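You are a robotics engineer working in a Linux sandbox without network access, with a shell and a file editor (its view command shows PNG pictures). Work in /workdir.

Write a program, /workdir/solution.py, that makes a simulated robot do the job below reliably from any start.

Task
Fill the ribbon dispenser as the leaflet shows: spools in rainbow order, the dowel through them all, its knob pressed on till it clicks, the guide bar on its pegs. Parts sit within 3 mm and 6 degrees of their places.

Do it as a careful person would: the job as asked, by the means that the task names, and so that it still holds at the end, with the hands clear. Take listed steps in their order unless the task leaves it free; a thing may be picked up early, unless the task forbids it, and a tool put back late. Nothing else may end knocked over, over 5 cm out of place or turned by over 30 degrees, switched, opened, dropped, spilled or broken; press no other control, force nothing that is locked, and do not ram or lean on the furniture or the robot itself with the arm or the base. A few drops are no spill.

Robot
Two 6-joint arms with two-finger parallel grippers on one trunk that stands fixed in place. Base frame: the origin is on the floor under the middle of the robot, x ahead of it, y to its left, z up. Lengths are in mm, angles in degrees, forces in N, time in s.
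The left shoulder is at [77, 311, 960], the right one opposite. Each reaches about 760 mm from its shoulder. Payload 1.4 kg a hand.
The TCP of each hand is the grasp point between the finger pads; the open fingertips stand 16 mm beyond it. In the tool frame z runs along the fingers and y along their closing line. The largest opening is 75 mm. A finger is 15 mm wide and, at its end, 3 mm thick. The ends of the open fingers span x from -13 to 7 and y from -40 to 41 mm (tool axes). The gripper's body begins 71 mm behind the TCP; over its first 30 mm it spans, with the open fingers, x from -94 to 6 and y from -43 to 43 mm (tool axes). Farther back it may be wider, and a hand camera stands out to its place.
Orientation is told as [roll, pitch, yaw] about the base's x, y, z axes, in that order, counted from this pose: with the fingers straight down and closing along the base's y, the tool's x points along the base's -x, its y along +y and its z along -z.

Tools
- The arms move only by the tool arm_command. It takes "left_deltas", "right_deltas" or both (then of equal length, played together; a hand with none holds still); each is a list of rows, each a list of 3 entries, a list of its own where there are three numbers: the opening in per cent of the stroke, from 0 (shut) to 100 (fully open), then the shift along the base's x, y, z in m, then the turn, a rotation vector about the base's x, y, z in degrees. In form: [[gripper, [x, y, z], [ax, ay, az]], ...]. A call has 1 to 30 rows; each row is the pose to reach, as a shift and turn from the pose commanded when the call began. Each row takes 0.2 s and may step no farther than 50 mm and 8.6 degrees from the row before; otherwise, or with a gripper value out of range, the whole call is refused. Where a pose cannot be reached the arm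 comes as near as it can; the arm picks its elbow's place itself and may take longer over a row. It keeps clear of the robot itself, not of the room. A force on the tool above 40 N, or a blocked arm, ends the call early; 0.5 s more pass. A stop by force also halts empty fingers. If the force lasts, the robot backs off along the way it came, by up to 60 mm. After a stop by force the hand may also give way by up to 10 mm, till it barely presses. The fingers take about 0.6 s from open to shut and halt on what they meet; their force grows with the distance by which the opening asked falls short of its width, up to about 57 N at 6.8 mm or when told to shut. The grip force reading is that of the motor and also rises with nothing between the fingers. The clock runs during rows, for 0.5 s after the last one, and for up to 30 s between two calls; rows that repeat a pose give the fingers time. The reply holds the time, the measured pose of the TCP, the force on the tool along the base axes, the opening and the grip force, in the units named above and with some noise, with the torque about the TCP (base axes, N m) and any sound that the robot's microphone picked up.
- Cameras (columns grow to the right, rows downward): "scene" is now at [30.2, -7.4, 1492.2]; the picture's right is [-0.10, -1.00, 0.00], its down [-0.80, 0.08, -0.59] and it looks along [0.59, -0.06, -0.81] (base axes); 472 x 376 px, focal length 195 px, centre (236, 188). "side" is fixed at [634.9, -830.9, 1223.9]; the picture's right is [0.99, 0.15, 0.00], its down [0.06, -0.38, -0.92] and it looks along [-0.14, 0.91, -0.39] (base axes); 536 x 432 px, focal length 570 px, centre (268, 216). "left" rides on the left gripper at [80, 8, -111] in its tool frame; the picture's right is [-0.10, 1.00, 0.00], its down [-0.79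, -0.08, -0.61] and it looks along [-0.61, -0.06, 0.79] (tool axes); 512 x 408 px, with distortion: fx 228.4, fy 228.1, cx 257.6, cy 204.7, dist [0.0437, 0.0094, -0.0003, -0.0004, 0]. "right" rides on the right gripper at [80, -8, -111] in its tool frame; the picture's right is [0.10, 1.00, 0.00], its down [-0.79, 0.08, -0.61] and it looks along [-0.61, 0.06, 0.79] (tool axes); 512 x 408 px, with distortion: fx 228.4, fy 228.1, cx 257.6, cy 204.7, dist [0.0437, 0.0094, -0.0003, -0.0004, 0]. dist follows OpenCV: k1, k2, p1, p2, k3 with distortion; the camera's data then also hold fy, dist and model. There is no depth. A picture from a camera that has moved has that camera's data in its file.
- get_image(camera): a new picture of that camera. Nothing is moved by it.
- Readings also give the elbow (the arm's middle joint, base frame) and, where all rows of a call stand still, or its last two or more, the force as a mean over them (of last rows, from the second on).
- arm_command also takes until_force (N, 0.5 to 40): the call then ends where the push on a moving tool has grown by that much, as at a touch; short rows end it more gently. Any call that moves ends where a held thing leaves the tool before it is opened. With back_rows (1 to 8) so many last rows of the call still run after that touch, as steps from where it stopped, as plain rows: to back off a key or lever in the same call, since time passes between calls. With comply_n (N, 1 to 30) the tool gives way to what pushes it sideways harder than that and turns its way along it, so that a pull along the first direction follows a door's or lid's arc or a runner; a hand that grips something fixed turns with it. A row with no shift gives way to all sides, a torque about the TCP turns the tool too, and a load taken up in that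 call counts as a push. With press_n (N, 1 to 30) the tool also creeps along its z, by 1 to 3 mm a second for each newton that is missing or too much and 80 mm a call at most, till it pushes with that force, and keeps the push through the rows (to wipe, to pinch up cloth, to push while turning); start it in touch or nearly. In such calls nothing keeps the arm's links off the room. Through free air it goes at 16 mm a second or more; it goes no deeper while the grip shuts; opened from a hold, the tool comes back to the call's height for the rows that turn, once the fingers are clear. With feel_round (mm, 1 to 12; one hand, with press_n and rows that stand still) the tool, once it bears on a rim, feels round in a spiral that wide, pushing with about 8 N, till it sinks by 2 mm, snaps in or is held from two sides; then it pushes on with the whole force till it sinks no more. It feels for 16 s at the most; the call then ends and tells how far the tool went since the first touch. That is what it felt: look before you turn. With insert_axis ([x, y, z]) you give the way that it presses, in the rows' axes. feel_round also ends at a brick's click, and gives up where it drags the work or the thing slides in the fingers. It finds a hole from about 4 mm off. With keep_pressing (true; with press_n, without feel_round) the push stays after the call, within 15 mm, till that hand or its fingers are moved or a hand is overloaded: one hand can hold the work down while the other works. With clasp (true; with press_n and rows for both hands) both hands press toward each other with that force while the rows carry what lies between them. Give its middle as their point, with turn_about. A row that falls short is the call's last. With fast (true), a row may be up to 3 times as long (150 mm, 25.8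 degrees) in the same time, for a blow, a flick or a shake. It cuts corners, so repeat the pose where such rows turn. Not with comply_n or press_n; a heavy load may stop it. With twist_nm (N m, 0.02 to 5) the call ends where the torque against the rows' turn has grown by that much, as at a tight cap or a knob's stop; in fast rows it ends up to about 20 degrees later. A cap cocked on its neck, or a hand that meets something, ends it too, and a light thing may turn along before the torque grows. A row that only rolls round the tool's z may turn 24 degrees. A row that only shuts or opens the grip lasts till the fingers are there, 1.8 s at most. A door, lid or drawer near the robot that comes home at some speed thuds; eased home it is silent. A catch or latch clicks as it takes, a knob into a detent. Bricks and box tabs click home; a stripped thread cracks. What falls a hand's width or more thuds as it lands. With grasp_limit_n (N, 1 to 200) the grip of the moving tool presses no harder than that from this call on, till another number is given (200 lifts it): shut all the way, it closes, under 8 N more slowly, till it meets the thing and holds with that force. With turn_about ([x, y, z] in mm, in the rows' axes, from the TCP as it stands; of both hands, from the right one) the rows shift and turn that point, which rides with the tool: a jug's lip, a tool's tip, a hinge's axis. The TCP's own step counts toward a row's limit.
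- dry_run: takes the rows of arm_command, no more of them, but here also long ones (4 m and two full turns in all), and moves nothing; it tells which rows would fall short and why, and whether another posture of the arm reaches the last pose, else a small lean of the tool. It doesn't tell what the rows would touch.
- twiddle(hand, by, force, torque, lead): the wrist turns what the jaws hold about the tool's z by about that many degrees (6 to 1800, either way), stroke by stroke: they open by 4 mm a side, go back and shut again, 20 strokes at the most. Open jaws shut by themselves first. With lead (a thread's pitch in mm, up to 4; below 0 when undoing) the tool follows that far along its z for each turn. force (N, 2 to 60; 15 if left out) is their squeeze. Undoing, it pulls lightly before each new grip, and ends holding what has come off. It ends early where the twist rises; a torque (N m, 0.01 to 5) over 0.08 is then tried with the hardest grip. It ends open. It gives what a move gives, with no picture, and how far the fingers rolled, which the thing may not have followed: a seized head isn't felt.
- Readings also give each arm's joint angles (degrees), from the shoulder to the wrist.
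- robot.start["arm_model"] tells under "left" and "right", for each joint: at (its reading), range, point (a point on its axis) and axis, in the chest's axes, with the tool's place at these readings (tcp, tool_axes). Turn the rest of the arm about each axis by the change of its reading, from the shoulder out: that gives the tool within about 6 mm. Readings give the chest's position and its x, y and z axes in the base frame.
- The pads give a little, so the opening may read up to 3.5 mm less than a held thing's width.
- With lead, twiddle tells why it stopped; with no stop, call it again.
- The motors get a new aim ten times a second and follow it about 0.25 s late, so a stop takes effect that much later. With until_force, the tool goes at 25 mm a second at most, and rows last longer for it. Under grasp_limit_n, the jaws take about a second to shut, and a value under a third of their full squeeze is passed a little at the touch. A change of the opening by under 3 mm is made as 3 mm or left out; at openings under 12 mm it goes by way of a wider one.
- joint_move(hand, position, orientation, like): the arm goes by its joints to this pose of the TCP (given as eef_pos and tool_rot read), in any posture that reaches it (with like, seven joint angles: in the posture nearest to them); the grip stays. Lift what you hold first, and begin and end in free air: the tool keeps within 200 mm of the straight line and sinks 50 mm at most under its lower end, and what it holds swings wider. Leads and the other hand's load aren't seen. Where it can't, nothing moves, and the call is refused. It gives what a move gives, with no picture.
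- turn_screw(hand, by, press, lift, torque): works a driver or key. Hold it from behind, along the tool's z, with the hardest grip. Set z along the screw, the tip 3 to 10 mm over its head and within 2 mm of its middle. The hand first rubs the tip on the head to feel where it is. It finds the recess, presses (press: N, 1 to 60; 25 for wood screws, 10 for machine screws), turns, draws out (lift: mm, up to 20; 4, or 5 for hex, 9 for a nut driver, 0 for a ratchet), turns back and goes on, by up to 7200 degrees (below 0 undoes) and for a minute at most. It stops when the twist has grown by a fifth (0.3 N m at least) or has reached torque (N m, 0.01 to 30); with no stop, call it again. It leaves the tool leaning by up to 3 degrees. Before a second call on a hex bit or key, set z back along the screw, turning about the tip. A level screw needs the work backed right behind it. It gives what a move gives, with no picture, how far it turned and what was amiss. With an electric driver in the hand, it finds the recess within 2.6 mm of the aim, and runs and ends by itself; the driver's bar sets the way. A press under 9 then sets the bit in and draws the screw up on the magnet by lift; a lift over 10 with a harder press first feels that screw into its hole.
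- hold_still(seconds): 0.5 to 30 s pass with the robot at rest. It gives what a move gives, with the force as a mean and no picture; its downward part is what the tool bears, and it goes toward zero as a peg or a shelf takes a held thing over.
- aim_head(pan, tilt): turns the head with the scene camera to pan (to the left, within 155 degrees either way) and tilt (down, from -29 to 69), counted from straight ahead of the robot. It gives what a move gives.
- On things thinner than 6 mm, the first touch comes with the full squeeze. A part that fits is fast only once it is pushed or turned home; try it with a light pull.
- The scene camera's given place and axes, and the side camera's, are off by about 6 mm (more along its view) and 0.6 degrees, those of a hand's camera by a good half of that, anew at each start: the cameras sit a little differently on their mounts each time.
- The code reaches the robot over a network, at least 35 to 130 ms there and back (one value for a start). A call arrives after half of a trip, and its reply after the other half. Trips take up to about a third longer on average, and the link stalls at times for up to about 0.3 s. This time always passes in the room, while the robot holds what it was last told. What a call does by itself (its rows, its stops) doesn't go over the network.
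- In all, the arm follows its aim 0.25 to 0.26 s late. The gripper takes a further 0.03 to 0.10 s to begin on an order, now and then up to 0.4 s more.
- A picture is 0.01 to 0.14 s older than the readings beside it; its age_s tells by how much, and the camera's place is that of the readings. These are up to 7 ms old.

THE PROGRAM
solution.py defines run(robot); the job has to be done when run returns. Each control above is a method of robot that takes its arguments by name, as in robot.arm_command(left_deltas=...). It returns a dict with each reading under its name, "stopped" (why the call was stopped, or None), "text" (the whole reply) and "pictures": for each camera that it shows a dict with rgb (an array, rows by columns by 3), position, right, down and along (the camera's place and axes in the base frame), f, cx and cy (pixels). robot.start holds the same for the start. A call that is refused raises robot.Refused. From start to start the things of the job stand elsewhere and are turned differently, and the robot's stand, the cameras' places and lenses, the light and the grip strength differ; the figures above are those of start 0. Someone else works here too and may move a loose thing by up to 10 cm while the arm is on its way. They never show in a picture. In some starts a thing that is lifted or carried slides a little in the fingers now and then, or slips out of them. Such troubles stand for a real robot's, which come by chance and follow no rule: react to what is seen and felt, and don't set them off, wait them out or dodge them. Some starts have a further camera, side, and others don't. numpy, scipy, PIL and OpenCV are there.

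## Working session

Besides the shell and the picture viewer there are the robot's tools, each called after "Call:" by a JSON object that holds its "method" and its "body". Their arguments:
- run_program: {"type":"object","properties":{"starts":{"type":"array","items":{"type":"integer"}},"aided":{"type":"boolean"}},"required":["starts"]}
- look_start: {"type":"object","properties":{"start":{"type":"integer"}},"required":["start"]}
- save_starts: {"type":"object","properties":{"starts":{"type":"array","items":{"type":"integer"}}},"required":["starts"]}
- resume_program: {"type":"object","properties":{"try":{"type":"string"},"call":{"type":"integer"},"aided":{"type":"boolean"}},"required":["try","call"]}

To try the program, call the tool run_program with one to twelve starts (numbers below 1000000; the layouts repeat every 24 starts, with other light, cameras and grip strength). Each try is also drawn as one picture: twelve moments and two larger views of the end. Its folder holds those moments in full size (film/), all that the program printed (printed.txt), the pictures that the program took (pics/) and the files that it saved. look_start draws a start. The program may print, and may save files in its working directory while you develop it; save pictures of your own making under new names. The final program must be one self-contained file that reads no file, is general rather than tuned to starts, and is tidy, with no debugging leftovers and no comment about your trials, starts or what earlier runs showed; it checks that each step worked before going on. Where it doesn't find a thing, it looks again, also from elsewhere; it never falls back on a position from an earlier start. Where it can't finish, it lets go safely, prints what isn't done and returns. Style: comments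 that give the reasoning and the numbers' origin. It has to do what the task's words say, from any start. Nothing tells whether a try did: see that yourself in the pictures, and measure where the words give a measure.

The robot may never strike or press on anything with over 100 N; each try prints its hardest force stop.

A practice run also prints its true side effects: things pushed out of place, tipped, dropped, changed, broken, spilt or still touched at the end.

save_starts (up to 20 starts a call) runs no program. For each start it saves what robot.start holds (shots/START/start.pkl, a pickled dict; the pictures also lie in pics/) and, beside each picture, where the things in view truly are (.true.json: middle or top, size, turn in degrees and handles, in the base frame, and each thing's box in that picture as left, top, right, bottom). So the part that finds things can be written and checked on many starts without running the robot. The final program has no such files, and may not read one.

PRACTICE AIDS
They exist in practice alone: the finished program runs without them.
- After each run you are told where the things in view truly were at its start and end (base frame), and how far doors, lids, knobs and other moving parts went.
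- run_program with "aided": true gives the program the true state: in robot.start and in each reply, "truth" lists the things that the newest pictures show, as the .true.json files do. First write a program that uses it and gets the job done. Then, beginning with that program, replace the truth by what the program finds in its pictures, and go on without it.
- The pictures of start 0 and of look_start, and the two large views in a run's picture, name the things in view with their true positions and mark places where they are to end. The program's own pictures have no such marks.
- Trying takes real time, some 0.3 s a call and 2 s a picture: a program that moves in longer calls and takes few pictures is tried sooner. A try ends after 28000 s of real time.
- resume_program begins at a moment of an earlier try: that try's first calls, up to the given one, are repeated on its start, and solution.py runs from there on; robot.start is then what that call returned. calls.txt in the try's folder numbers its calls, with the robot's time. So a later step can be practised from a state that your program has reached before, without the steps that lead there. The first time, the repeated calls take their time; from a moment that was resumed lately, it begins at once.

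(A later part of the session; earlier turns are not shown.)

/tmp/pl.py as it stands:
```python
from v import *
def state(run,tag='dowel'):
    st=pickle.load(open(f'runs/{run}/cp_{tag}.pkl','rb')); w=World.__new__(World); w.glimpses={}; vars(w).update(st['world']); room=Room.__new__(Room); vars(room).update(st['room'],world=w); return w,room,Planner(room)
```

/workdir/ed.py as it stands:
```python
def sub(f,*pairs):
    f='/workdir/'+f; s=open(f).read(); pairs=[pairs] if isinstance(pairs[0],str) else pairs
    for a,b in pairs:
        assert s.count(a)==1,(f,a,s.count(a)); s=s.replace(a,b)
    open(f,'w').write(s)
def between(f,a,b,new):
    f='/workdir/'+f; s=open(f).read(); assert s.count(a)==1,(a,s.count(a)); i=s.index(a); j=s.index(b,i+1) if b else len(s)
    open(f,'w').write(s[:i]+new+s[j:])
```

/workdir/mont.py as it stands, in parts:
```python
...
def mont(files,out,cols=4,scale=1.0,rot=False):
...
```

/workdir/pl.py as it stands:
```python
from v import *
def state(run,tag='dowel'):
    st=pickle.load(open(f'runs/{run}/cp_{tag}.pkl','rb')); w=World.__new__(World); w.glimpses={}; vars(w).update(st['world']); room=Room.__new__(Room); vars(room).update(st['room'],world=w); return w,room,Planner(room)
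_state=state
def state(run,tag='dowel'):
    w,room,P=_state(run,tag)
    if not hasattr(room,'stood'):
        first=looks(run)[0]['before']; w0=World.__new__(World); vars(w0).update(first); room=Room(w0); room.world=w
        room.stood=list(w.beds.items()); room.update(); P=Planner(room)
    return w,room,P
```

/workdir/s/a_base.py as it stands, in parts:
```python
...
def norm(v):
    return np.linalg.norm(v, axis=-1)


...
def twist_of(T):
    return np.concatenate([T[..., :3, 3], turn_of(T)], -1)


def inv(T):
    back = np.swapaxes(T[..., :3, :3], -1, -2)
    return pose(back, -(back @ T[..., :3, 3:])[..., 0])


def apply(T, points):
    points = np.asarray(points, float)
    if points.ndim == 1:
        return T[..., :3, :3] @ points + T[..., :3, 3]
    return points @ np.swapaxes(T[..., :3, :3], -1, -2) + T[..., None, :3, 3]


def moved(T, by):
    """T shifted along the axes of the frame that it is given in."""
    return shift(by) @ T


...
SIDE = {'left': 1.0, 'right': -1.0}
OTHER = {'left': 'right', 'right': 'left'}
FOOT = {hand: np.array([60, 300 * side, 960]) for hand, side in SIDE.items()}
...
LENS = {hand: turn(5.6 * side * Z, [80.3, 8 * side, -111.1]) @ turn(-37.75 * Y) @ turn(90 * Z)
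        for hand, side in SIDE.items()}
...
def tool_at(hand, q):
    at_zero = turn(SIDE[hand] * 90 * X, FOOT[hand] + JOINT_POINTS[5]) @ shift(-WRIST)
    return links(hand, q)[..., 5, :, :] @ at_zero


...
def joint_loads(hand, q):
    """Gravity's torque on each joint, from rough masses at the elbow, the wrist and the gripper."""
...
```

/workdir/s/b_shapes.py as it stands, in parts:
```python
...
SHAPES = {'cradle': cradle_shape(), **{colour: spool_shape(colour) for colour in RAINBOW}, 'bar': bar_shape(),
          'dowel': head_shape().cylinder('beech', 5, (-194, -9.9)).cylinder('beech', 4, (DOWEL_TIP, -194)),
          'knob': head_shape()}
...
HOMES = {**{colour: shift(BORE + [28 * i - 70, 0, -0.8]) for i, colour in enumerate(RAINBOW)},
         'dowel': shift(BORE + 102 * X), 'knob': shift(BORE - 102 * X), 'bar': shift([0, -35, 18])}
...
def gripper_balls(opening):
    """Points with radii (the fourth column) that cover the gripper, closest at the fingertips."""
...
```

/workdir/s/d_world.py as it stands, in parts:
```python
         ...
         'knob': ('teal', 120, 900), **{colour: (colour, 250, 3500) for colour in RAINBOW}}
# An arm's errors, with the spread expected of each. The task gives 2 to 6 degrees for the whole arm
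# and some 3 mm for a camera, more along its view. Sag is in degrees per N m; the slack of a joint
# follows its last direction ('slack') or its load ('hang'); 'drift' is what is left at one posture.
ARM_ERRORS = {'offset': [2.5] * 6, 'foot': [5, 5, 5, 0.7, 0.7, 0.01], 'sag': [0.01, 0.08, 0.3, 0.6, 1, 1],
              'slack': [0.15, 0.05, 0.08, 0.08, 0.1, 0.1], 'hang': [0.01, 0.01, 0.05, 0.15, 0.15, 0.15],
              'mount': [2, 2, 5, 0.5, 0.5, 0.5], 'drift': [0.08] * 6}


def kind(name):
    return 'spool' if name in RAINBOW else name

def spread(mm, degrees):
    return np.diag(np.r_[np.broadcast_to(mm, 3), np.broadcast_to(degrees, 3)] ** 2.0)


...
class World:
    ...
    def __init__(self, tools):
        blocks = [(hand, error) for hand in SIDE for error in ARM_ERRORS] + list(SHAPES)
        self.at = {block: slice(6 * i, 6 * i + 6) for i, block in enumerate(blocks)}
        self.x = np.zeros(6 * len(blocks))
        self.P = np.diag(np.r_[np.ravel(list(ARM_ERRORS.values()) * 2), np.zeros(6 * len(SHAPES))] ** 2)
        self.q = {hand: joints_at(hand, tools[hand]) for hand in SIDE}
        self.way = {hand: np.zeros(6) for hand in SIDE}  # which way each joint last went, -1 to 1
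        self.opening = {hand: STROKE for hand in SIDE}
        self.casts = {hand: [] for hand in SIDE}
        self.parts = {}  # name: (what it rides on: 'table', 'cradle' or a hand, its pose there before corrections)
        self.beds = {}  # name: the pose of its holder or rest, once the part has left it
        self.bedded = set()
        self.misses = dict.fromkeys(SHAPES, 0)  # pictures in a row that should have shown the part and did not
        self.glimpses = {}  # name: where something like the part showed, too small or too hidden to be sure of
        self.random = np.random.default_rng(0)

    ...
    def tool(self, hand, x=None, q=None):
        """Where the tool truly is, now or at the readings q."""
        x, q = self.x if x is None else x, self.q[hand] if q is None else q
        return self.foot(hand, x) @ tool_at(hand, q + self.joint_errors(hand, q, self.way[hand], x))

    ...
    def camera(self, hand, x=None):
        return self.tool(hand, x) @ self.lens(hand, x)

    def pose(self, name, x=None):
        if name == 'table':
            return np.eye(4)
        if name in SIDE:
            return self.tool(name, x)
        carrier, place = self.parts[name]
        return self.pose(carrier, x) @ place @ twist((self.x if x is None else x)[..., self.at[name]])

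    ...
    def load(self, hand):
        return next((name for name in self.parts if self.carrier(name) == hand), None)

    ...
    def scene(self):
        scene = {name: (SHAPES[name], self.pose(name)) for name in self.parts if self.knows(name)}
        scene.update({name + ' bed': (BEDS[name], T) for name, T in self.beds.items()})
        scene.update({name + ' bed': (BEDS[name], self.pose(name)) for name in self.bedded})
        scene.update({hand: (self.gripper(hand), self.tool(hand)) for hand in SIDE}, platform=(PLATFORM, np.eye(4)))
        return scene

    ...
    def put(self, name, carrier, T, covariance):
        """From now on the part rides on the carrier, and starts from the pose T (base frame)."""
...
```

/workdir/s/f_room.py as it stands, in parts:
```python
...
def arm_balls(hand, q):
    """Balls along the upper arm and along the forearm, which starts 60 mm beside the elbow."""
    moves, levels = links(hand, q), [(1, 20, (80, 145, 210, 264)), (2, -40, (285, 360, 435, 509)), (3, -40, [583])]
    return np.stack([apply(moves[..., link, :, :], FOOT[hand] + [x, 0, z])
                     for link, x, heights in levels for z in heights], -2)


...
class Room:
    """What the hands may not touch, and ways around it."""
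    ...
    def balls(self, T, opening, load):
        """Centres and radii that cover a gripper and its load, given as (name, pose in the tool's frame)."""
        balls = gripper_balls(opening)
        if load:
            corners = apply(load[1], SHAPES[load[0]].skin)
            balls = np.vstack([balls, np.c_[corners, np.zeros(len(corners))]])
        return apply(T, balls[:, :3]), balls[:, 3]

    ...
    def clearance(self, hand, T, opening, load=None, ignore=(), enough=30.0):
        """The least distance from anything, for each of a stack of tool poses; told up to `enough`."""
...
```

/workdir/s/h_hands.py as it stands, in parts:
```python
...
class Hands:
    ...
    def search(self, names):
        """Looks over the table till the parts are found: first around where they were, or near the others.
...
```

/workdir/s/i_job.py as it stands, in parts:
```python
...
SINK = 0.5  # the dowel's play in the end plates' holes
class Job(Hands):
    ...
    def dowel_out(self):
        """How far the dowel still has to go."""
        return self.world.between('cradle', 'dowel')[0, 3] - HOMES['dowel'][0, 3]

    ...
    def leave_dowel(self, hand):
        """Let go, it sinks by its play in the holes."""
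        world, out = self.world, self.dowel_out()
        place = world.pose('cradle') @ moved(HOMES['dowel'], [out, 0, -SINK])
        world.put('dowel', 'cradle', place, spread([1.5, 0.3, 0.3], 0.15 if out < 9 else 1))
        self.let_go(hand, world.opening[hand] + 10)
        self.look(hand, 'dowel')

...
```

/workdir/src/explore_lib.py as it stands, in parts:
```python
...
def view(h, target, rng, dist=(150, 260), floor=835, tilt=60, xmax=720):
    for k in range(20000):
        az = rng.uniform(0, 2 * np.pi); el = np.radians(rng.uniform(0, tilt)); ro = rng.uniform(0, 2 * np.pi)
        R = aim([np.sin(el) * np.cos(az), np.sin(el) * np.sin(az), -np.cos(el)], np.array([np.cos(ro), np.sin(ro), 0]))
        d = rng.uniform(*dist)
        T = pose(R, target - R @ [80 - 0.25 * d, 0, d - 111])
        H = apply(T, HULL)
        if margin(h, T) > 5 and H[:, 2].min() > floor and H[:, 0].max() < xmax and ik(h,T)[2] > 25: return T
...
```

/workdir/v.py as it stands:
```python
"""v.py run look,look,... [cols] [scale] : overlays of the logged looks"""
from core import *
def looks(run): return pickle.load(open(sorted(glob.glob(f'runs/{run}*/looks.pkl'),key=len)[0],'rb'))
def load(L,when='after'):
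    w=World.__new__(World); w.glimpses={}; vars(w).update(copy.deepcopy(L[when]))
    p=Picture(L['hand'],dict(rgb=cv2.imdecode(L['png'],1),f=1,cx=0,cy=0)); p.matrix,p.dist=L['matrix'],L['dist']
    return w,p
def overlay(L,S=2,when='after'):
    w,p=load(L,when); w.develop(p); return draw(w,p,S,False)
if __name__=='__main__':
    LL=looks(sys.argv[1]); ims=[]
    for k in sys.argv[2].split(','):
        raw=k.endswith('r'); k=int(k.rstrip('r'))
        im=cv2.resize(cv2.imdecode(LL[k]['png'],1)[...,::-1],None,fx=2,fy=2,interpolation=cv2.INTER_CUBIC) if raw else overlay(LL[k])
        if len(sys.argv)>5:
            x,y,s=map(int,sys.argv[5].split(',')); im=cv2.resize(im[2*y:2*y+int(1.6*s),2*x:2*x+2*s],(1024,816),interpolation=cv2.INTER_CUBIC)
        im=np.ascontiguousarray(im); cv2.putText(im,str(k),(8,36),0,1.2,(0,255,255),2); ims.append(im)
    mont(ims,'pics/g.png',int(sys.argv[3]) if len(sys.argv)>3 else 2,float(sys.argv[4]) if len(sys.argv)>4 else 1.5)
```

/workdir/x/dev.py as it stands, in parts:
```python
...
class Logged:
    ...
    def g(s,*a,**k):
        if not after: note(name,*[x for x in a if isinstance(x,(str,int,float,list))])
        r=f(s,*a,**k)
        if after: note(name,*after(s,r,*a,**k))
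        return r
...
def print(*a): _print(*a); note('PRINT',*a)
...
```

View /workdir/pics/g.png

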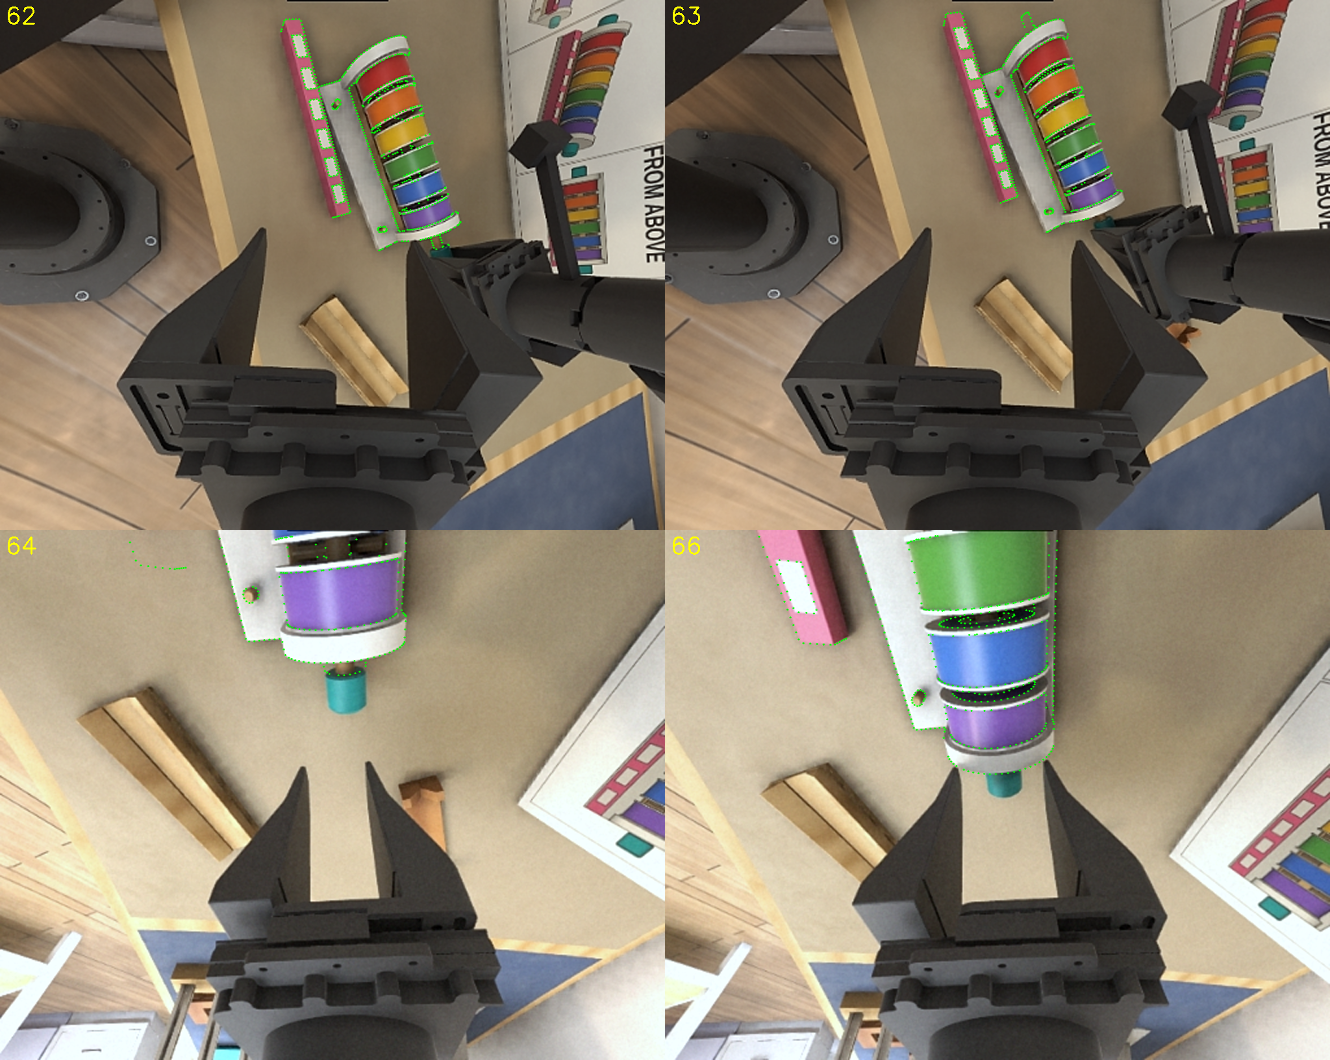

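```bash
cd /workdir; export OMP_NUM_THREADS=1; ls runs/026_start136/pics | head -8; ls runs/026_start136/pics | wc -l; cat > /tmp/q.py <<'E'
from pl import *
np.set_printoptions(precision=1,suppress=True,linewidth=200)
for n,name,kw,r in pickle.load(open('runs/026_start136/log.pkl','rb')):
    if 194<=n<=202: print(n,name,list(kw),[len(v) for v in kw.values()],r.get('clock'),r.get('right_eef_pos'),r.get('right_joint angles'),r.get('right_wrist_force'),[k for k in r if 'right' not in k and 'left' not in k])
for m in pickle.load(open('runs/026_start136/moves.pkl','rb')):
    if 194<=m['n']<=202: print(m['n'],m['hand'],m['cmd'],m['q']-m['cmd'])
E
python3 - < /tmp/q.py; cat $(ls runs/026_start136/pics/*.json | grep -v true | sed -n 64p); sed -n 1,30p s/c_picture.py
```

```text
000_left.json
000_left.png
000_right.json
000_right.png
000_scene.json
000_scene.png
000_side.json
000_side.png
240
194 arm_command ['right_deltas'] [22] 465.6 [348.0, 253.5, 936.4] [50.9, 63.9, 0.0, 34.9, 51.7, 57.5, 103.3] [-2.3, -3.9, 0.2] ['stopped', 'text', 'clock', 'chest position', 'chest axes', 'head pan, tilt', 'truth']
195 arm_command ['right_deltas'] [5] 467.2 [347.2, 254.6, 936.8] [51.1, 64.0, 0.0, 34.6, 51.7, 57.6, 103.3] [-0.7, -1.7, -0.7] ['stopped', 'text', 'clock', 'chest position', 'chest axes', 'head pan, tilt', 'truth']
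196 get_image ['camera'] [5] None None None None ['stopped', 'text', 'taken', 'truth']
197 arm_command ['left_deltas'] [5] 470.4 [347.1, 254.6, 936.9] [51.1, 64.0, 0.0, 34.6, 51.7, 57.6, 103.3] [-0.7, -1.0, -0.4] ['stopped', 'text', 'clock', 'chest position', 'chest axes', 'head pan, tilt', 'truth']
198 arm_command ['left_deltas'] [30] 477.0 [347.1, 254.8, 937.0] [51.1, 64.1, 0.0, 34.5, 51.7, 57.5, 103.3] [-0.4, -1.3, 0.0] ['stopped', 'text', 'clock', 'chest position', 'chest axes', 'head pan, tilt', 'truth']
199 arm_command ['right_deltas'] [2] 478.6 [358.4, 239.3, 953.8] [49.4, 62.0, 0.0, 33.9, 56.0, 57.9, 104.9] [0.7, 1.0, 0.3] ['stopped', 'text', 'clock', 'chest position', 'chest axes', 'head pan, tilt', 'truth']
200 arm_command ['right_deltas'] [5] 480.2 [358.5, 239.3, 953.6] [49.4, 62.1, 0.0, 33.9, 56.0, 57.9, 104.9] [-0.2, 0.5, -0.6] ['stopped', 'text', 'clock', 'chest position', 'chest axes', 'head pan, tilt', 'truth']
201 get_image ['camera'] [5] None None None None ['stopped', 'text', 'taken', 'truth']
202 arm_command ['left_deltas'] [1] 483.6 [358.6, 239.3, 953.8] [49.4, 62.1, 0.0, 33.9, 56.0, 57.9, 104.9] [-0.6, -0.2, 0.1] ['stopped', 'text', 'clock', 'chest position', 'chest axes', 'head pan, tilt', 'truth']
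194 right [ 51.1  64.2  35.2  51.3  57.  103.5] [-0.2 -0.4 -0.   0.3  0.6 -0.2]
197 left [ -6.7  57.7  64.5  58.5  89.4 -27.5] [-0.2 -0.6  0.8 -0.5  0.  -0.2]
198 left [ -7.3  56.1  67.7  57.7  90.  -28.2] [-0.  -0.3  0.6 -0.5 -0.1  0. ]
199 right [ 49.3  60.4  36.2  54.5  58.  105.3] [ 0.1  1.6 -2.3  1.5 -0.  -0.4]
{"position": [432.5, 406.5, 895.6], "right": [0.4573, 0.8892, -0.0143], "down": [0.7263, -0.3641, 0.5832], "along": [0.5134, -0.2771, -0.8122], "f": 228.4, "cx": 257.6, "cy": 204.7, "fy": 228.1, "dist": [0.0437, 0.0094, -0.0003, -0.0004, 0], "model": "radial", "age_s": 0.118}# ------------------------------------------------------------------------------------- pictures

GRIPPER_TINT = np.array([1.06, 1, 0.935])  # the colours are balanced so that the gripper's black has this tint


def chroma(rgb):
    total = rgb.sum(-1) + 12
    red, green, blue = np.moveaxis(rgb, -1, 0)
    return np.stack([(red - blue) / total, (2 * green - red - blue) / total], -1)


def unlike(seen, expected, room=0):
    """Below 1 where a chroma may be the expected one. Shade and gloss pale a colour, but hardly turn its hue."""
    colour, off = expected - CHROMA[PAINT['black']], seen - expected
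    paler = (off * unit(colour)).sum(-1) ** 2
    hue = (off ** 2).sum(-1) - paler
    return paler / (0.042 + 0.33 * norm(colour) + room) ** 2 + hue / (0.042 + 0.09 * norm(colour) + room) ** 2


def sample(image, uv):
    """The image between its pixels. The points are folded into rows, as remap takes no long ones."""
    flat = np.asarray(uv, np.float32).reshape(-1, 2)
    rows = np.vstack([flat, np.zeros((256 - len(flat) % 256, 2), np.float32)]).reshape(-1, 256, 2)
    values = cv2.remap(image, rows, None, cv2.INTER_LINEAR, borderMode=cv2.BORDER_REPLICATE)
    return values.reshape(-1, *image.shape[2:])[:len(flat)].reshape(*uv.shape[:-1], *image.shape[2:])


def steepest(profiles):
    """Where in each row of colours, sampled every half pixel, the change is, counted from its middle."""
    way = unit(profiles[:, -3:].mean(1) - profiles[:, :3].mean(1))
```

```bash
cd /workdir; export OMP_NUM_THREADS=1; cat > /tmp/q.py <<'E'
from pl import *
import json
np.set_printoptions(precision=2,suppress=True,linewidth=200)
L=looks('026_start136'); fs=[f for f in sorted(glob.glob('runs/026_start136/pics/*.json')) if 'true' not in f]
for k in (62,63):
    w,p=load(L[k],'before'); f=fs[k+2]; d=json.load(open(f)); C=tool_at('right',w.q['right'])@LENS['right']
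    print(f,d['position'],d['along'],d['age_s'],'mine',C[:3,3],C[:3,2],'loads',joint_loads('right',w.q['right']),'way',w.way['right'])
    print('  pred cradle in cam',twist_of(inv(w.camera('right'))@w.pose('cradle')))
    w,p=load(L[k],'after'); print('  after',twist_of(inv(w.camera('right'))@w.pose('cradle')))
    for e in ARM_ERRORS: print('   ',e,w.x[w.at['right',e]])
mont([overlay(L[63],2,'before'),overlay(L[62],2,'before')],'pics/g.png',2,1.3); print('drawn')
E
python3 - < /tmp/q.py
```

```text
runs/026_start136/pics/229_right.json [305.4, 214.2, 1060.1] [0.3315, 0.2717, -0.9035] 0.101 mine [ 304.46  214.22 1060.89] [ 0.33  0.27 -0.9 ] loads [ 0.   13.41  5.61  0.56  0.33 -0.03] way [ 1.  1. -1. -1. -1.  1.]
  pred cradle in cam [  50.15 -119.62  349.51  142.47   90.76   30.8 ]
  after [  53.33 -120.95  350.5   142.13   90.88   30.18]
    offset [-3.04  0.85 -1.61  3.61  0.31 -0.44]
    foot [ 1.12 -2.06  0.33 -1.07 -0.67 -0.  ]
    sag [ 0.   -0.01  0.2  -0.12 -2.34  0.2 ]
    slack [ 0.81  0.01 -0.03 -0.03  0.12 -0.14]
    hang [ 0.    0.   -0.    0.2  -0.    0.05]
    mount [-3.73 -0.52 -6.34 -0.26  0.52 -0.16]
    drift [ 0.01 -0.03  0.03  0.07 -0.06  0.01]
runs/026_start136/pics/235_right.json [318.5, 204.6, 1079.3] [0.3159, 0.2284, -0.9209] 0.093 mine [ 317.62  204.76 1080.06] [ 0.32  0.23 -0.92] loads [ 0.   13.23  5.56  0.54  0.33 -0.03] way [-1.   -1.    1.    1.    0.89  1.  ]
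  pred cradle in cam [  41.84 -167.64  356.92  147.9    86.18   28.59]
  after [  54.53 -144.    362.03  146.01   88.91   27.82]
    offset [-3.03  0.78 -1.66  3.61  0.26 -0.38]
    foot [ 1.   -2.22  0.41 -1.07 -0.68 -0.  ]
    sag [ 0.    0.    0.22 -0.09 -2.58  0.25]
    slack [ 0.78 -0.    0.01  0.01  0.03 -0.15]
    hang [ 0.    0.   -0.    0.22  0.01  0.07]
    mount [-3.68 -0.53 -6.34 -0.27  0.5  -0.17]
    drift [ 0.01 -0.01  0.03  0.05 -0.06  0.01]
drawn
```

View /workdir/pics/g.png

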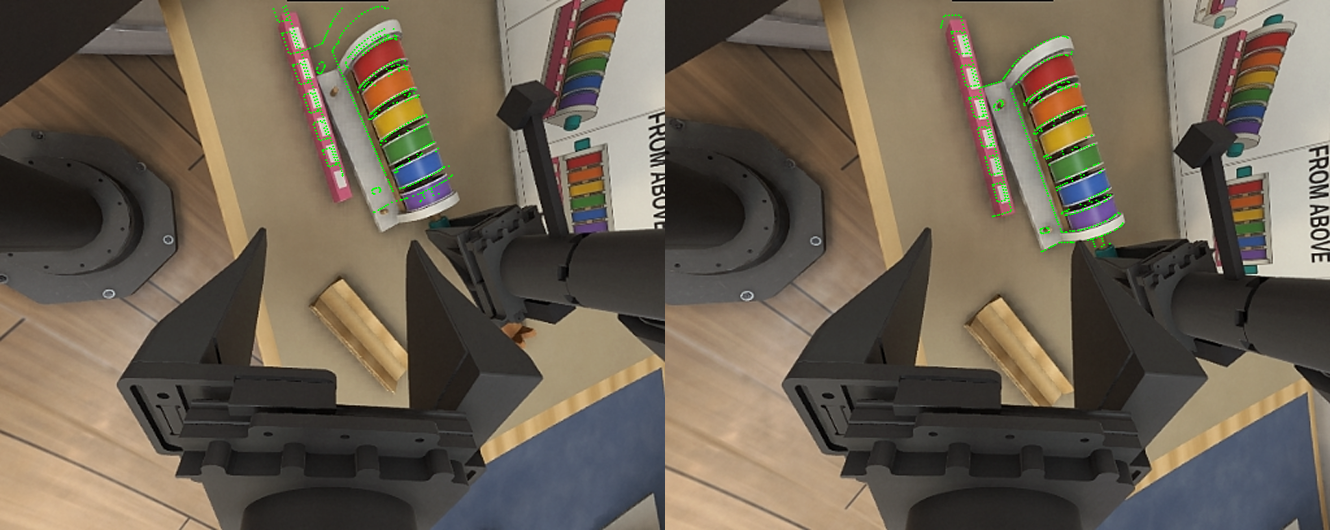

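```bash
cd /workdir; export OMP_NUM_THREADS=1; cat > /tmp/q.py <<'E'
from pl import *
np.set_printoptions(precision=2,suppress=True,linewidth=200)
L=looks('026_start136'); lines={int(l.split('look#')[1].split()[0]):l for l in open('runs/026_start136/log.txt',errors='ignore') if 'look#' in l}
for k in range(0,70):
    if L[k]['hand']=='right':
        w,p=load(L[k]); at=w.at['right','slack'].start; t=L[k]['truth']
        print(k,'slack1 %.2f±%.2f'%(w.x[at],w.P[at,at]**.5),'sag5 %.2f'%w.x[w.at['right','sag']][4],'off',w.x[w.at['right','offset']],'q',w.q['right'].round(),'way %.0f'%w.way['right'][0],lines[k].split('look#')[1][4:110].strip())
for run in sorted(glob.glob('runs/02[456]_*')):
    w=state(run[5:],'end')[0] if 0 else None
    st=pickle.load(open(run+'/cp_end.pkl','rb'))['world']; print(run[5:],*[st['x'][st['at'][h,e]][i].round(2) for e,i in (('slack',0),('sag',4)) for h in SIDE],end=' | ')
E
python3 - < /tmp/q.py
```

```text
1 slack1 0.00±0.15 sag5 0.00 off [-2.58  0.96  0.32  1.83  0.26  1.26] q [53. 35. 63. 82. 90. 53.] way 0 bar 0.93/46, cra 0.85/178 (5.9s)
9 slack1 0.36±0.13 sag5 0.14 off [-2.14  1.19 -0.29  2.29 -0.32  0.3 ] q [70. 43. 49. 48. 85. -5.] way 1 ('cradle',) yel 0.61/51 !21, gre 0.73/64, bar 0.98/114, dow 0.89/111, cra 0.83/300 (15.3s)
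44 slack1 0.66±0.12 sag5 0.11 off [-2.45 -0.06  0.42  3.01  0.25 -0.04] q [ 53.  42.  94. -28.  80. 115.] way 1 ('cradle', 'dowel') cra 0.83/133, ora 0.97/30, yel 0.97/89, gre 0.93/60, blu 0.68/68, pur 0.76/70, bar 0.
46 slack1 0.69±0.12 sag5 0.13 off [-2.52 -0.27  0.31  3.07  0.25  0.04] q [ 53.  42.  94. -28.  80. 115.] way 1 ('cradle', 'dowel') cra 0.80/129, ora 0.94/36, yel 1.00/91, gre 0.87/68, blu 0.69/70, pur 0.67/73, bar 0.
47 slack1 0.70±0.12 sag5 0.15 off [-2.57 -0.45  0.28  3.07  0.25  0.03] q [ 54.  42.  94. -28.  80. 115.] way 1 ('cradle', 'dowel') cra 0.81/127, ora 0.94/33, yel 0.98/91, gre 0.89/57, blu 0.71/63, pur 0.66/68, bar 0.
48 slack1 0.72±0.12 sag5 0.16 off [-2.6  -0.58  0.2   3.08  0.27  0.  ] q [ 54.  42.  94. -28.  80. 115.] way 1 ('cradle', 'dowel') cra 0.82/129, ora 0.97/35, yel 0.98/90, gre 0.93/55, blu 0.74/61, pur 0.78/68, bar 0.
49 slack1 0.74±0.12 sag5 0.18 off [-2.62 -0.69  0.11  3.06  0.3  -0.02] q [ 54.  42.  94. -28.  80. 115.] way 1 ('cradle', 'dowel') cra 0.87/125, ora 0.95/38, yel 0.98/85, gre 0.92/59, blu 0.78/59, pur 0.79/68, bar 0.
50 slack1 0.75±0.12 sag5 0.19 off [-2.63 -0.78  0.04  3.07  0.3  -0.05] q [ 54.  42.  94. -28.  80. 115.] way 1 ('cradle', 'dowel') cra 0.84/121, ora 1.00/40, yel 0.95/93, gre 0.87/63, blu 0.71/66, pur 0.80/71, bar 0.
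56 slack1 0.76±0.11 sag5 -1.00 off [-2.8  -0.99  0.2   3.25  0.21 -0.02] q [48. 39. 80.  9. 60. 79.] way 1 ('cradle', 'dowel') cra 0.84/182, red 0.82/65, ora 0.77/48, gre 0.83/18 !19, blu 0.82/17, pur 0.57/42, ba
57 slack1 0.76±0.11 sag5 -1.16 off [-2.83 -1.04  0.12  3.29  0.2  -0.06] q [48. 39. 80.  9. 60. 79.] way 1 ('cradle', 'dowel') cra 0.87/181, red 0.81/68, ora 0.85/48, gre 0.89/18, pur 0.90/31, bar 0.86/124, dow 0
62 slack1 0.81±0.11 sag5 -2.34 off [-3.04  0.85 -1.61  3.61  0.31 -0.44] q [ 51.  64.  35.  52.  58. 103.] way 1 ('cradle', 'dowel') cra 0.86/179, red 0.78/76, ora 0.97/35, yel 0.80/15, blu 0.79/14, pur 0.89/45, bar 0.
63 slack1 0.78±0.08 sag5 -2.58 off [-3.03  0.78 -1.66  3.61  0.26 -0.38] q [ 49.  62.  34.  56.  58. 105.] way -1 ('cradle', 'dowel') cra 0.88/167 !17, red 0.84/70, ora 0.87/54, yel 0.90/29, blu 0.94/18, pur 0.85/34, ba
024_start110 -0.14 -0.13 0.28 0.56 | 024_start112 -0.11 -0.25 0.35 -1.61 | 024_start113 -0.12 -0.13 -0.02 0.11 | 024_start114 -0.15 -0.14 0.21 -0.4 | 024_start115 -0.15 -0.12 0.98 0.94 | 024_start116 -0.12 -0.12 0.14 0.39 | 024_start117 -0.12 -0.13 0.89 0.73 | 024_start118 -0.12 -0.11 0.39 0.72 | 024_start119 -0.12 -0.11 0.29 0.42 | 024_start120 -0.13 -0.14 0.69 0.45 | 024_start121 -0.13 -0.16 0.29 0.1 | 024_start122 -0.13 -0.12 0.32 -0.1 | 025_start110 -0.15 -0.14 0.5 1.21 | 025_start112 -0.1 -0.15 0.21 -0.69 | 025_start113 -0.13 -0.14 0.61 -0.0 | 025_start114 -0.13 -0.09 -0.28 -0.01 | 025_start115 -0.15 -0.15 1.03 0.68 | 025_start116 -0.13 -0.13 0.2 0.69 | 025_start119 -0.13 -0.12 0.63 0.13 | 025_start121 -0.12 -0.12 0.9 0.2 | 025_start122 -0.13 -0.14 0.38 0.66 | 025_start123 -0.13 -0.12 -0.22 0.44 | 025_start124 -0.11 -0.17 0.94 0.72 | 025_start125 -0.12 -0.15 0.87 -0.05 | 026_start123 -0.11 -0.1 0.01 0.94 | 026_start126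 -0.13 -0.11 0.69 -0.3 | 026_start127 -0.13 -0.11 1.25 -0.61 | 026_start128 -0.15 -0.13 0.21 0.52 | 026_start129 -0.13 -0.13 0.24 0.72 | 026_start130 -0.13 -0.09 -0.4 0.5 | 026_start131 -0.14 -0.17 0.82 -0.35 | 026_start132 -0.12 -0.14 0.44 0.38 | 026_start133 -0.12 -0.11 -0.16 1.38 | 026_start134 -0.14 -0.11 0.05 0.46 | 026_start135 -0.15 -0.12 0.34 1.06 | 026_start136 -0.12 0.24 0.79 -2.04 | 
```

```bash
cd /workdir; export OMP_NUM_THREADS=1; cat > /tmp/q.py <<'E'
from pl import *
np.set_printoptions(precision=3,suppress=True,linewidth=200)
S=[]
for run in sorted(glob.glob('runs/02[12456]_*')):
    try: S.append(pickle.load(open(run+'/cp_end.pkl','rb'))['world'])
    except Exception as e: pass
print(len(S))
for e in ARM_ERRORS:
    print(e,'prior',np.array(ARM_ERRORS[e]))
    for h in SIDE:
        X_=np.array([s['x'][s['at'][h,e]] for s in S]); P_=np.array([np.diag(s['P'])[s['at'][h,e]]**.5 for s in S])
        print('  ',h[0],'median',np.median(X_,0),'mad',1.48*np.median(np.abs(X_-np.median(X_,0)),0),'post sd',np.median(P_,0))
E
python3 - < /tmp/q.py
```

```text
60
offset prior [2.5 2.5 2.5 2.5 2.5 2.5]
   l median [-0.263  0.087  0.148  0.866  0.365  0.067] mad [1.185 0.572 0.397 2.103 1.63  1.106] post sd [0.347 0.258 0.253 0.114 0.054 0.078]
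   r median [-0.004  0.427 -0.423  0.836  0.324 -0.121] mad [1.524 0.975 0.868 4.118 0.866 2.07 ] post sd [0.346 0.356 0.486 0.171 0.071 0.121]
foot prior [5.   5.   5.   0.7  0.7  0.01]
   l median [ 0.853 -0.172 -2.801 -0.005 -0.988  0.   ] mad [2.668 1.633 1.773 0.172 0.29  0.   ] post sd [2.207 2.766 0.711 0.062 0.096 0.01 ]
   r median [-0.4    0.05  -2.483  0.072 -0.924 -0.   ] mad [2.46  1.664 2.489 0.203 0.389 0.   ] post sd [3.766 2.772 1.058 0.096 0.145 0.01 ]
sag prior [0.01 0.08 0.3  0.6  1.   1.  ]
   l median [0.    0.053 0.053 0.232 0.367 0.072] mad [0.    0.017 0.063 0.253 0.382 0.204] post sd [0.01  0.013 0.051 0.136 0.241 0.943]
   r median [ 0.     0.03   0.116  0.265  0.381 -0.093] mad [0.    0.025 0.09  0.236 0.504 0.249] post sd [0.01  0.018 0.093 0.187 0.363 0.927]
slack prior [0.15 0.05 0.08 0.08 0.1  0.1 ]
   l median [-0.132 -0.016 -0.002 -0.021 -0.042 -0.009] mad [0.014 0.011 0.011 0.015 0.021 0.013] post sd [0.012 0.013 0.014 0.017 0.018 0.017]
   r median [-0.126 -0.013 -0.004 -0.004 -0.028 -0.007] mad [0.023 0.014 0.018 0.024 0.03  0.029] post sd [0.018 0.019 0.02  0.026 0.028 0.025]
hang prior [0.01 0.01 0.05 0.15 0.15 0.15]
   l median [ 0.     0.     0.     0.03   0.041 -0.002] mad [0.    0.    0.    0.068 0.089 0.11 ] post sd [0.01  0.01  0.05  0.043 0.046 0.084]
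   r median [ 0.     0.    -0.     0.027 -0.    -0.065] mad [0.    0.    0.    0.082 0.095 0.082] post sd [0.01  0.01  0.05  0.086 0.074 0.079]
mount prior [2.  2.  5.  0.5 0.5 0.5]
   l median [-0.742  1.667  1.187 -0.144 -0.073  0.188] mad [2.177 1.763 3.748 0.137 0.236 0.21 ] post sd [0.148 0.082 0.097 0.032 0.054 0.044]
   r median [-0.651  0.549  0.049 -0.041  0.036 -0.137] mad [2.468 1.748 4.067 0.223 0.225 0.222] post sd [0.215 0.124 0.145 0.044 0.076 0.064]
drift prior [0.08 0.08 0.08 0.08 0.08 0.08]
   l median [-0.     0.     0.     0.     0.    -0.001] mad [0.001 0.001 0.001 0.002 0.002 0.001] post sd [0.08 0.08 0.08 0.08 0.08 0.08]
   r median [-0. -0.  0.  0.  0. -0.] mad [0.001 0.    0.    0.    0.    0.   ] post sd [0.08 0.08 0.08 0.08 0.08 0.08]
```

```bash
cd /workdir; export OMP_NUM_THREADS=1; cat > /tmp/q.py <<'E'
from ed import *
sub('s/d_world.py','''# An arm's errors, with the spread expected of each. The task gives 2 to 6 degrees for the whole arm
# and some 3 mm for a camera, more along its view. Sag is in degrees per N m; the slack of a joint
# follows its last direction ('slack') or its load ('hang'); 'drift' is what is left at one posture.
ARM_ERRORS = {'offset': [2.5] * 6, 'foot': [5, 5, 5, 0.7, 0.7, 0.01], 'sag': [0.01, 0.08, 0.3, 0.6, 1, 1],
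              'slack': [0.15, 0.05, 0.08, 0.08, 0.1, 0.1], 'hang': [0.01, 0.01, 0.05, 0.15, 0.15, 0.15],
              'mount': [2, 2, 5, 0.5, 0.5, 0.5], 'drift': [0.08] * 6}
''','''# An arm's errors, with the spread expected of each. The task gives 2 to 6 degrees for the whole arm
# and some 3 mm for a camera, more along its view. Sag is in degrees per N m; the slack of a joint
# follows its last direction ('slack') or its load ('hang'); 'drift' is what is left at one posture.
ARM_ERRORS = {'offset': [2.5, 2, 2, 3, 2.5, 2.5], 'foot': [4, 4, 4, 0.5, 0.5, 0.01],
              'sag': [0.01, 0.04, 0.15, 0.4, 0.6, 1], 'slack': [0.025, 0.02, 0.02, 0.03, 0.035, 0.035],
              'hang': [0.01, 0.01, 0.05, 0.12, 0.12, 0.15], 'mount': [2.3, 2.3, 5, 0.4, 0.4, 0.4], 'drift': [0.08] * 6}
# Some of them come from how the arms are built, and have a mean; it was measured with the hands' cameras.
ARM_HABITS = {'foot': [0, 0, -2.5, 0, -0.95, 0], 'sag': [0, 0.05, 0.07, 0.25, 0.4, 0],
              'slack': [-0.13, -0.015, 0, -0.02, -0.04, -0.01]}
''')
sub('s/d_world.py','''        self.x = np.zeros(6 * len(blocks))
''','''        self.x = np.ravel([ARM_HABITS.get(block[1], np.zeros(6)) for block in blocks])
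''')
sub('s/d_world.py','''        self.x = np.ravel([ARM_HABITS.get(block[1], np.zeros(6)) for block in blocks])
''','''        self.x = np.r_[np.ravel([ARM_HABITS.get(error, [0] * 6) for error in ARM_ERRORS] * 2), np.zeros(6 * len(SHAPES))]
''')
sub('s/d_world.py','''        self.x = np.r_[np.ravel([ARM_HABITS.get(error, [0] * 6) for error in ARM_ERRORS] * 2), np.zeros(6 * len(SHAPES))]
        self.P = np.diag(np.r_[np.ravel(list(ARM_ERRORS.values()) * 2), np.zeros(6 * len(SHAPES))] ** 2)
''','''        self.x = np.ravel([ARM_HABITS.get(error, [0] * 6) for error in ARM_ERRORS] * 2 + [[0] * 6] * len(SHAPES))
        self.P = np.diag(np.ravel([*ARM_ERRORS.values()] * 2 + [[0] * 6] * len(SHAPES)) ** 2)
''')
sub('s/i_job.py','''        """Let go, it sinks by its play in the holes."""
        world, out = self.world, self.dowel_out()
        place = world.pose('cradle') @ moved(HOMES['dowel'], [out, 0, -SINK])
        world.put('dowel', 'cradle', place, spread([1.5, 0.3, 0.3], 0.15 if out < 9 else 1))
''','''        """Let go, it sinks by its play in the holes. Where it seems to be beyond home, it is unsure by so much."""
        world, out = self.world, self.dowel_out()
        place = world.pose('cradle') @ moved(HOMES['dowel'], [max(out, 0), 0, -SINK])
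        world.put('dowel', 'cradle', place, spread([max(-out, 1.5), 0.3, 0.3], 0.15 if out < 9 else 1))
''')
E
python3 - < /tmp/q.py; cat > /tmp/q.py <<'E'
from pl import *
import re
np.set_printoptions(precision=0,suppress=True,linewidth=200)
for run in sorted(glob.glob('runs/02[12456]_*')):
    log=pickle.load(open(run+'/log.pkl','rb')); M=pickle.load(open(run+'/moves.pkl','rb')); LL=None
    for n,name,kw,r in log:
        why=[v for k,v in r.items() if 'out of reach' in k]
        if why and 'would meet' in str(why):
            m=[m for m in M if m['n']==n+1][0]; h=m['hand']; row=int(re.search(r'row (\d+)',str(why)).group(1))
            LL=LL or looks(run[5:]); L=[l for l in LL if l['n']<n][-1]; w,p=load(L)
            for hh in SIDE:
                w.q[hh]=np.delete(r[hh+'_joint angles'],2); w.opening[hh]=r[hh+'_opening']
            room=Room.__new__(Room); room.world=w; room.walls=np.array([[0,0,1,-5000.]])
            T=w.tool(h,q=m['path'][max(row-2,0):row]); ig=[k for k in w.scene() if k not in SIDE and k!='platform']
            T0=tool_at(h,m['path'][row-1]); o=OTHER[h]
            c,rad=room.balls(T0[None],w.opening[h],None); c=c[0]; To=tool_at(o,w.q[o]); c2,rad2=room.balls(To[None],w.opening[o],None); c2=c2[0]
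            D=norm(c[:,None]-c2)-rad[:,None]-rad2; i,j=np.unravel_index(D.argmin(),D.shape)
            a,a2=arm_balls(h,m['path'][row-1]),arm_balls(o,w.q[o])
            print(run[5:],n,h[0],m['load'],str(why)[-62:-30],'clear',room.clearance(h,T,w.opening[h],None,ig),'grip-grip %.0f'%D.min(),gripper_balls(30)[i],gripper_balls(30)[j],'arm-arm %.0f'%norm(a[:,None]-a2).min(),'arm-grip %.0f %.0f'%((norm(a[:,None]-c2)-rad2).min(),(norm(a2[:,None]-c)-rad).min()))
E
python3 - < /tmp/q.py
```

```text
022_start108 174 l None m would meet the other arm; shor clear [23. 19.] grip-grip 77 [ 2. 17. 16.  0.] [ -44.    0. -166.   40.] arm-arm 174 arm-grip 264 89
024_start112 291 l knob ould meet the robot's body; shor clear [15. 12.] grip-grip 98 [ 6. 18.  8.  0.] [  86.    0. -122.   28.] arm-arm 359 arm-grip 237 246
024_start112 293 l knob uld meet the robot's body; short clear [16. 14.] grip-grip 96 [ 6. 18.  8.  0.] [  86.    0. -122.   28.] arm-arm 357 arm-grip 236 245
024_start112 295 l knob uld meet the robot's body; short clear [16. 15.] grip-grip 92 [ 6. 18.  8.  0.] [  86.    0. -122.   28.] arm-arm 353 arm-grip 232 242
024_start119 80 l None ould meet the robot's body; shor clear [-2. -3.] grip-grip 697 [ -92.  -42. -100.    5.] [-13.  36. -46.   0.] arm-arm 627 arm-grip 619 732
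024_start119 91 l None uld meet the robot's body; short clear [-1. -0.] grip-grip 702 [  86.    0. -122.   28.] [-32.  36. -46.   0.] arm-arm 633 arm-grip 628 747
026_start126 218 r None m would meet the other arm; shor clear [29. 26.] grip-grip 89 [  2. -17.  16.   0.] [  86.    0. -122.   28.] arm-arm 166 arm-grip 263 108
026_start132 184 l None  would meet the other arm; short clear [26. 30.] grip-grip 102 [ 2. 17. 16.  0.] [  86.    0. -122.   28.] arm-arm 172 arm-grip 274 126
026_start132 186 r dowel m would meet the other arm; shor clear [22. 22.] grip-grip 76 [  86.    0. -122.   28.] [ 2. 17. 16.  0.] arm-arm 157 arm-grip 123 243
026_start132 188 l None  would meet the other arm; short clear [27.] grip-grip 84 [ 2. 17. 16.  0.] [  86.    0. -122.   28.] arm-arm 165 arm-grip 257 131
026_start132 190 l None  would meet the other arm; short clear [27.] grip-grip 85 [ 2. 17. 16.  0.] [  86.    0. -122.   28.] arm-arm 165 arm-grip 257 131
026_start132 195 l None m would meet the other arm; shor clear [30. 30.] grip-grip 77 [ 2. 17. 16.  0.] [  86.    0. -122.   28.] arm-arm 170 arm-grip 250 135
026_start132 197 l None  would meet the other arm; short clear [30.] grip-grip 81 [ 2. 17. 16.  0.] [  86.    0. -122.   28.] arm-arm 170 arm-grip 254 134
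026_start133 211 l None uld meet the robot's body; short clear [30. 30.] grip-grip 327 [ -44.    0. -166.   40.] [  86.    0. -122.   28.] arm-arm 403 arm-grip 341 406
```

```bash
cd /workdir; export OMP_NUM_THREADS=1; cat > /tmp/q.py <<'E'
from pl import *
import re
np.set_printoptions(precision=0,suppress=True,linewidth=200)
def chain(h,q):
    a=arm_balls(h,q); T=tool_at(h,q); pts=[FOOT[h]+[20,0,67],*a,apply(T,[-44,0,-166]),apply(T,[-44,0,-100]),apply(T,[0,0,0])]
    return np.vstack([np.linspace(p,q_,10,endpoint=False) for p,q_ in zip(pts,pts[1:])])
ok=[]
for run in sorted(glob.glob('runs/02[12456]_*')):
    log=pickle.load(open(run+'/log.pkl','rb')); M=pickle.load(open(run+'/moves.pkl','rb'))
    for n,name,kw,r in log:
        if name!='arm_command': continue
        why=[v for k,v in r.items() if 'out of reach' in k]; q={hh:np.delete(r[hh+'_joint angles'],2) for hh in SIDE}
        if why and 'other arm' in str(why):
            m=[m for m in M if m['n']==n+1][0]; h=m['hand']; row=int(re.search(r'row (\d+)',str(why)).group(1)); q[h]=m['path'][row-1]
        elif why: continue
        a,b=chain('left',q['left']),chain('right',q['right']); D=norm(a[:,None]-b); i,j=np.unravel_index(D.argmin(),D.shape)
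        if why: print(run[5:],n,'%.0f'%D.min(),i/10,j/10,q['left'],q['right'],'upper %.0f'%D[:95,:95].min())
        elif D[:95,:95].min()<175: ok.append((round(D[:95,:95].min()),run[5:],n,np.array(np.unravel_index(D[:95,:95].argmin(),(95,95)))/10))
seen=set()
for o in sorted(ok,key=lambda o:o[0]):
    if o[1] not in seen: seen.add(o[1]); print(o[:3],o[3].round(1).tolist())
E
python3 - < /tmp/q.py
```

```text
022_start108 174 130 11.9 7.4 [ 68.  12.  99.  53. 139. -95.] [ 32.  48.  73.  42.  95. 107.] upper 174
026_start126 218 163 3.9 10.5 [ 12.  66.  59.  45. 132. -10.] [  58.   37.   83.   36.   89. -103.] upper 166
026_start132 184 169 8.4 4.8 [ 62.  25.  82.  72. 123. -97.] [23. 51. 79. 31. 93. 98.] upper 169
026_start132 186 156 8.0 4.9 [ 61.  29.  86.  67. 123. -95.] [24. 51. 79. 31. 93. 99.] upper 156
026_start132 188 165 8.0 4.9 [ 61.  27.  84.  70. 123. -94.] [23. 51. 79. 31. 93. 98.] upper 165
026_start132 190 165 8.0 4.9 [ 61.  27.  85.  69. 123. -94.] [23. 51. 79. 31. 93. 98.] upper 165
026_start132 195 169 8.0 5.1 [ 62.  25.  82.  74. 123. -94.] [23. 46. 77. 38. 93. 98.] upper 169
026_start132 197 170 8.1 5.1 [ 62.  25.  80.  76. 123. -94.] [23. 46. 77. 38. 93. 98.] upper 170
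(144, '026_start136', 275) [0.2, 9.4]
(155, '025_start112', 165) [2.0, 9.4]
(158, '025_start122', 191) [2.0, 9.4]
(158, '026_start132', 221) [8.0, 3.7]
(159, '025_start116', 160) [8.0, 2.7]
(162, '024_start114', 174) [2.3, 9.0]
(164, '026_start128', 184) [7.8, 3.5]
(167, '025_start124', 148) [1.9, 9.0]
(168, '022_start108', 169) [8.7, 2.7]
(168, '026_start127', 142) [3.1, 9.4]
(169, '026_start126', 219) [4.0, 9.4]
(170, '021_start80', 182) [8.9, 3.2]
(171, '021_start86', 144) [8.0, 3.1]
(175, '024_start112', 175) [1.4, 9.4]
```

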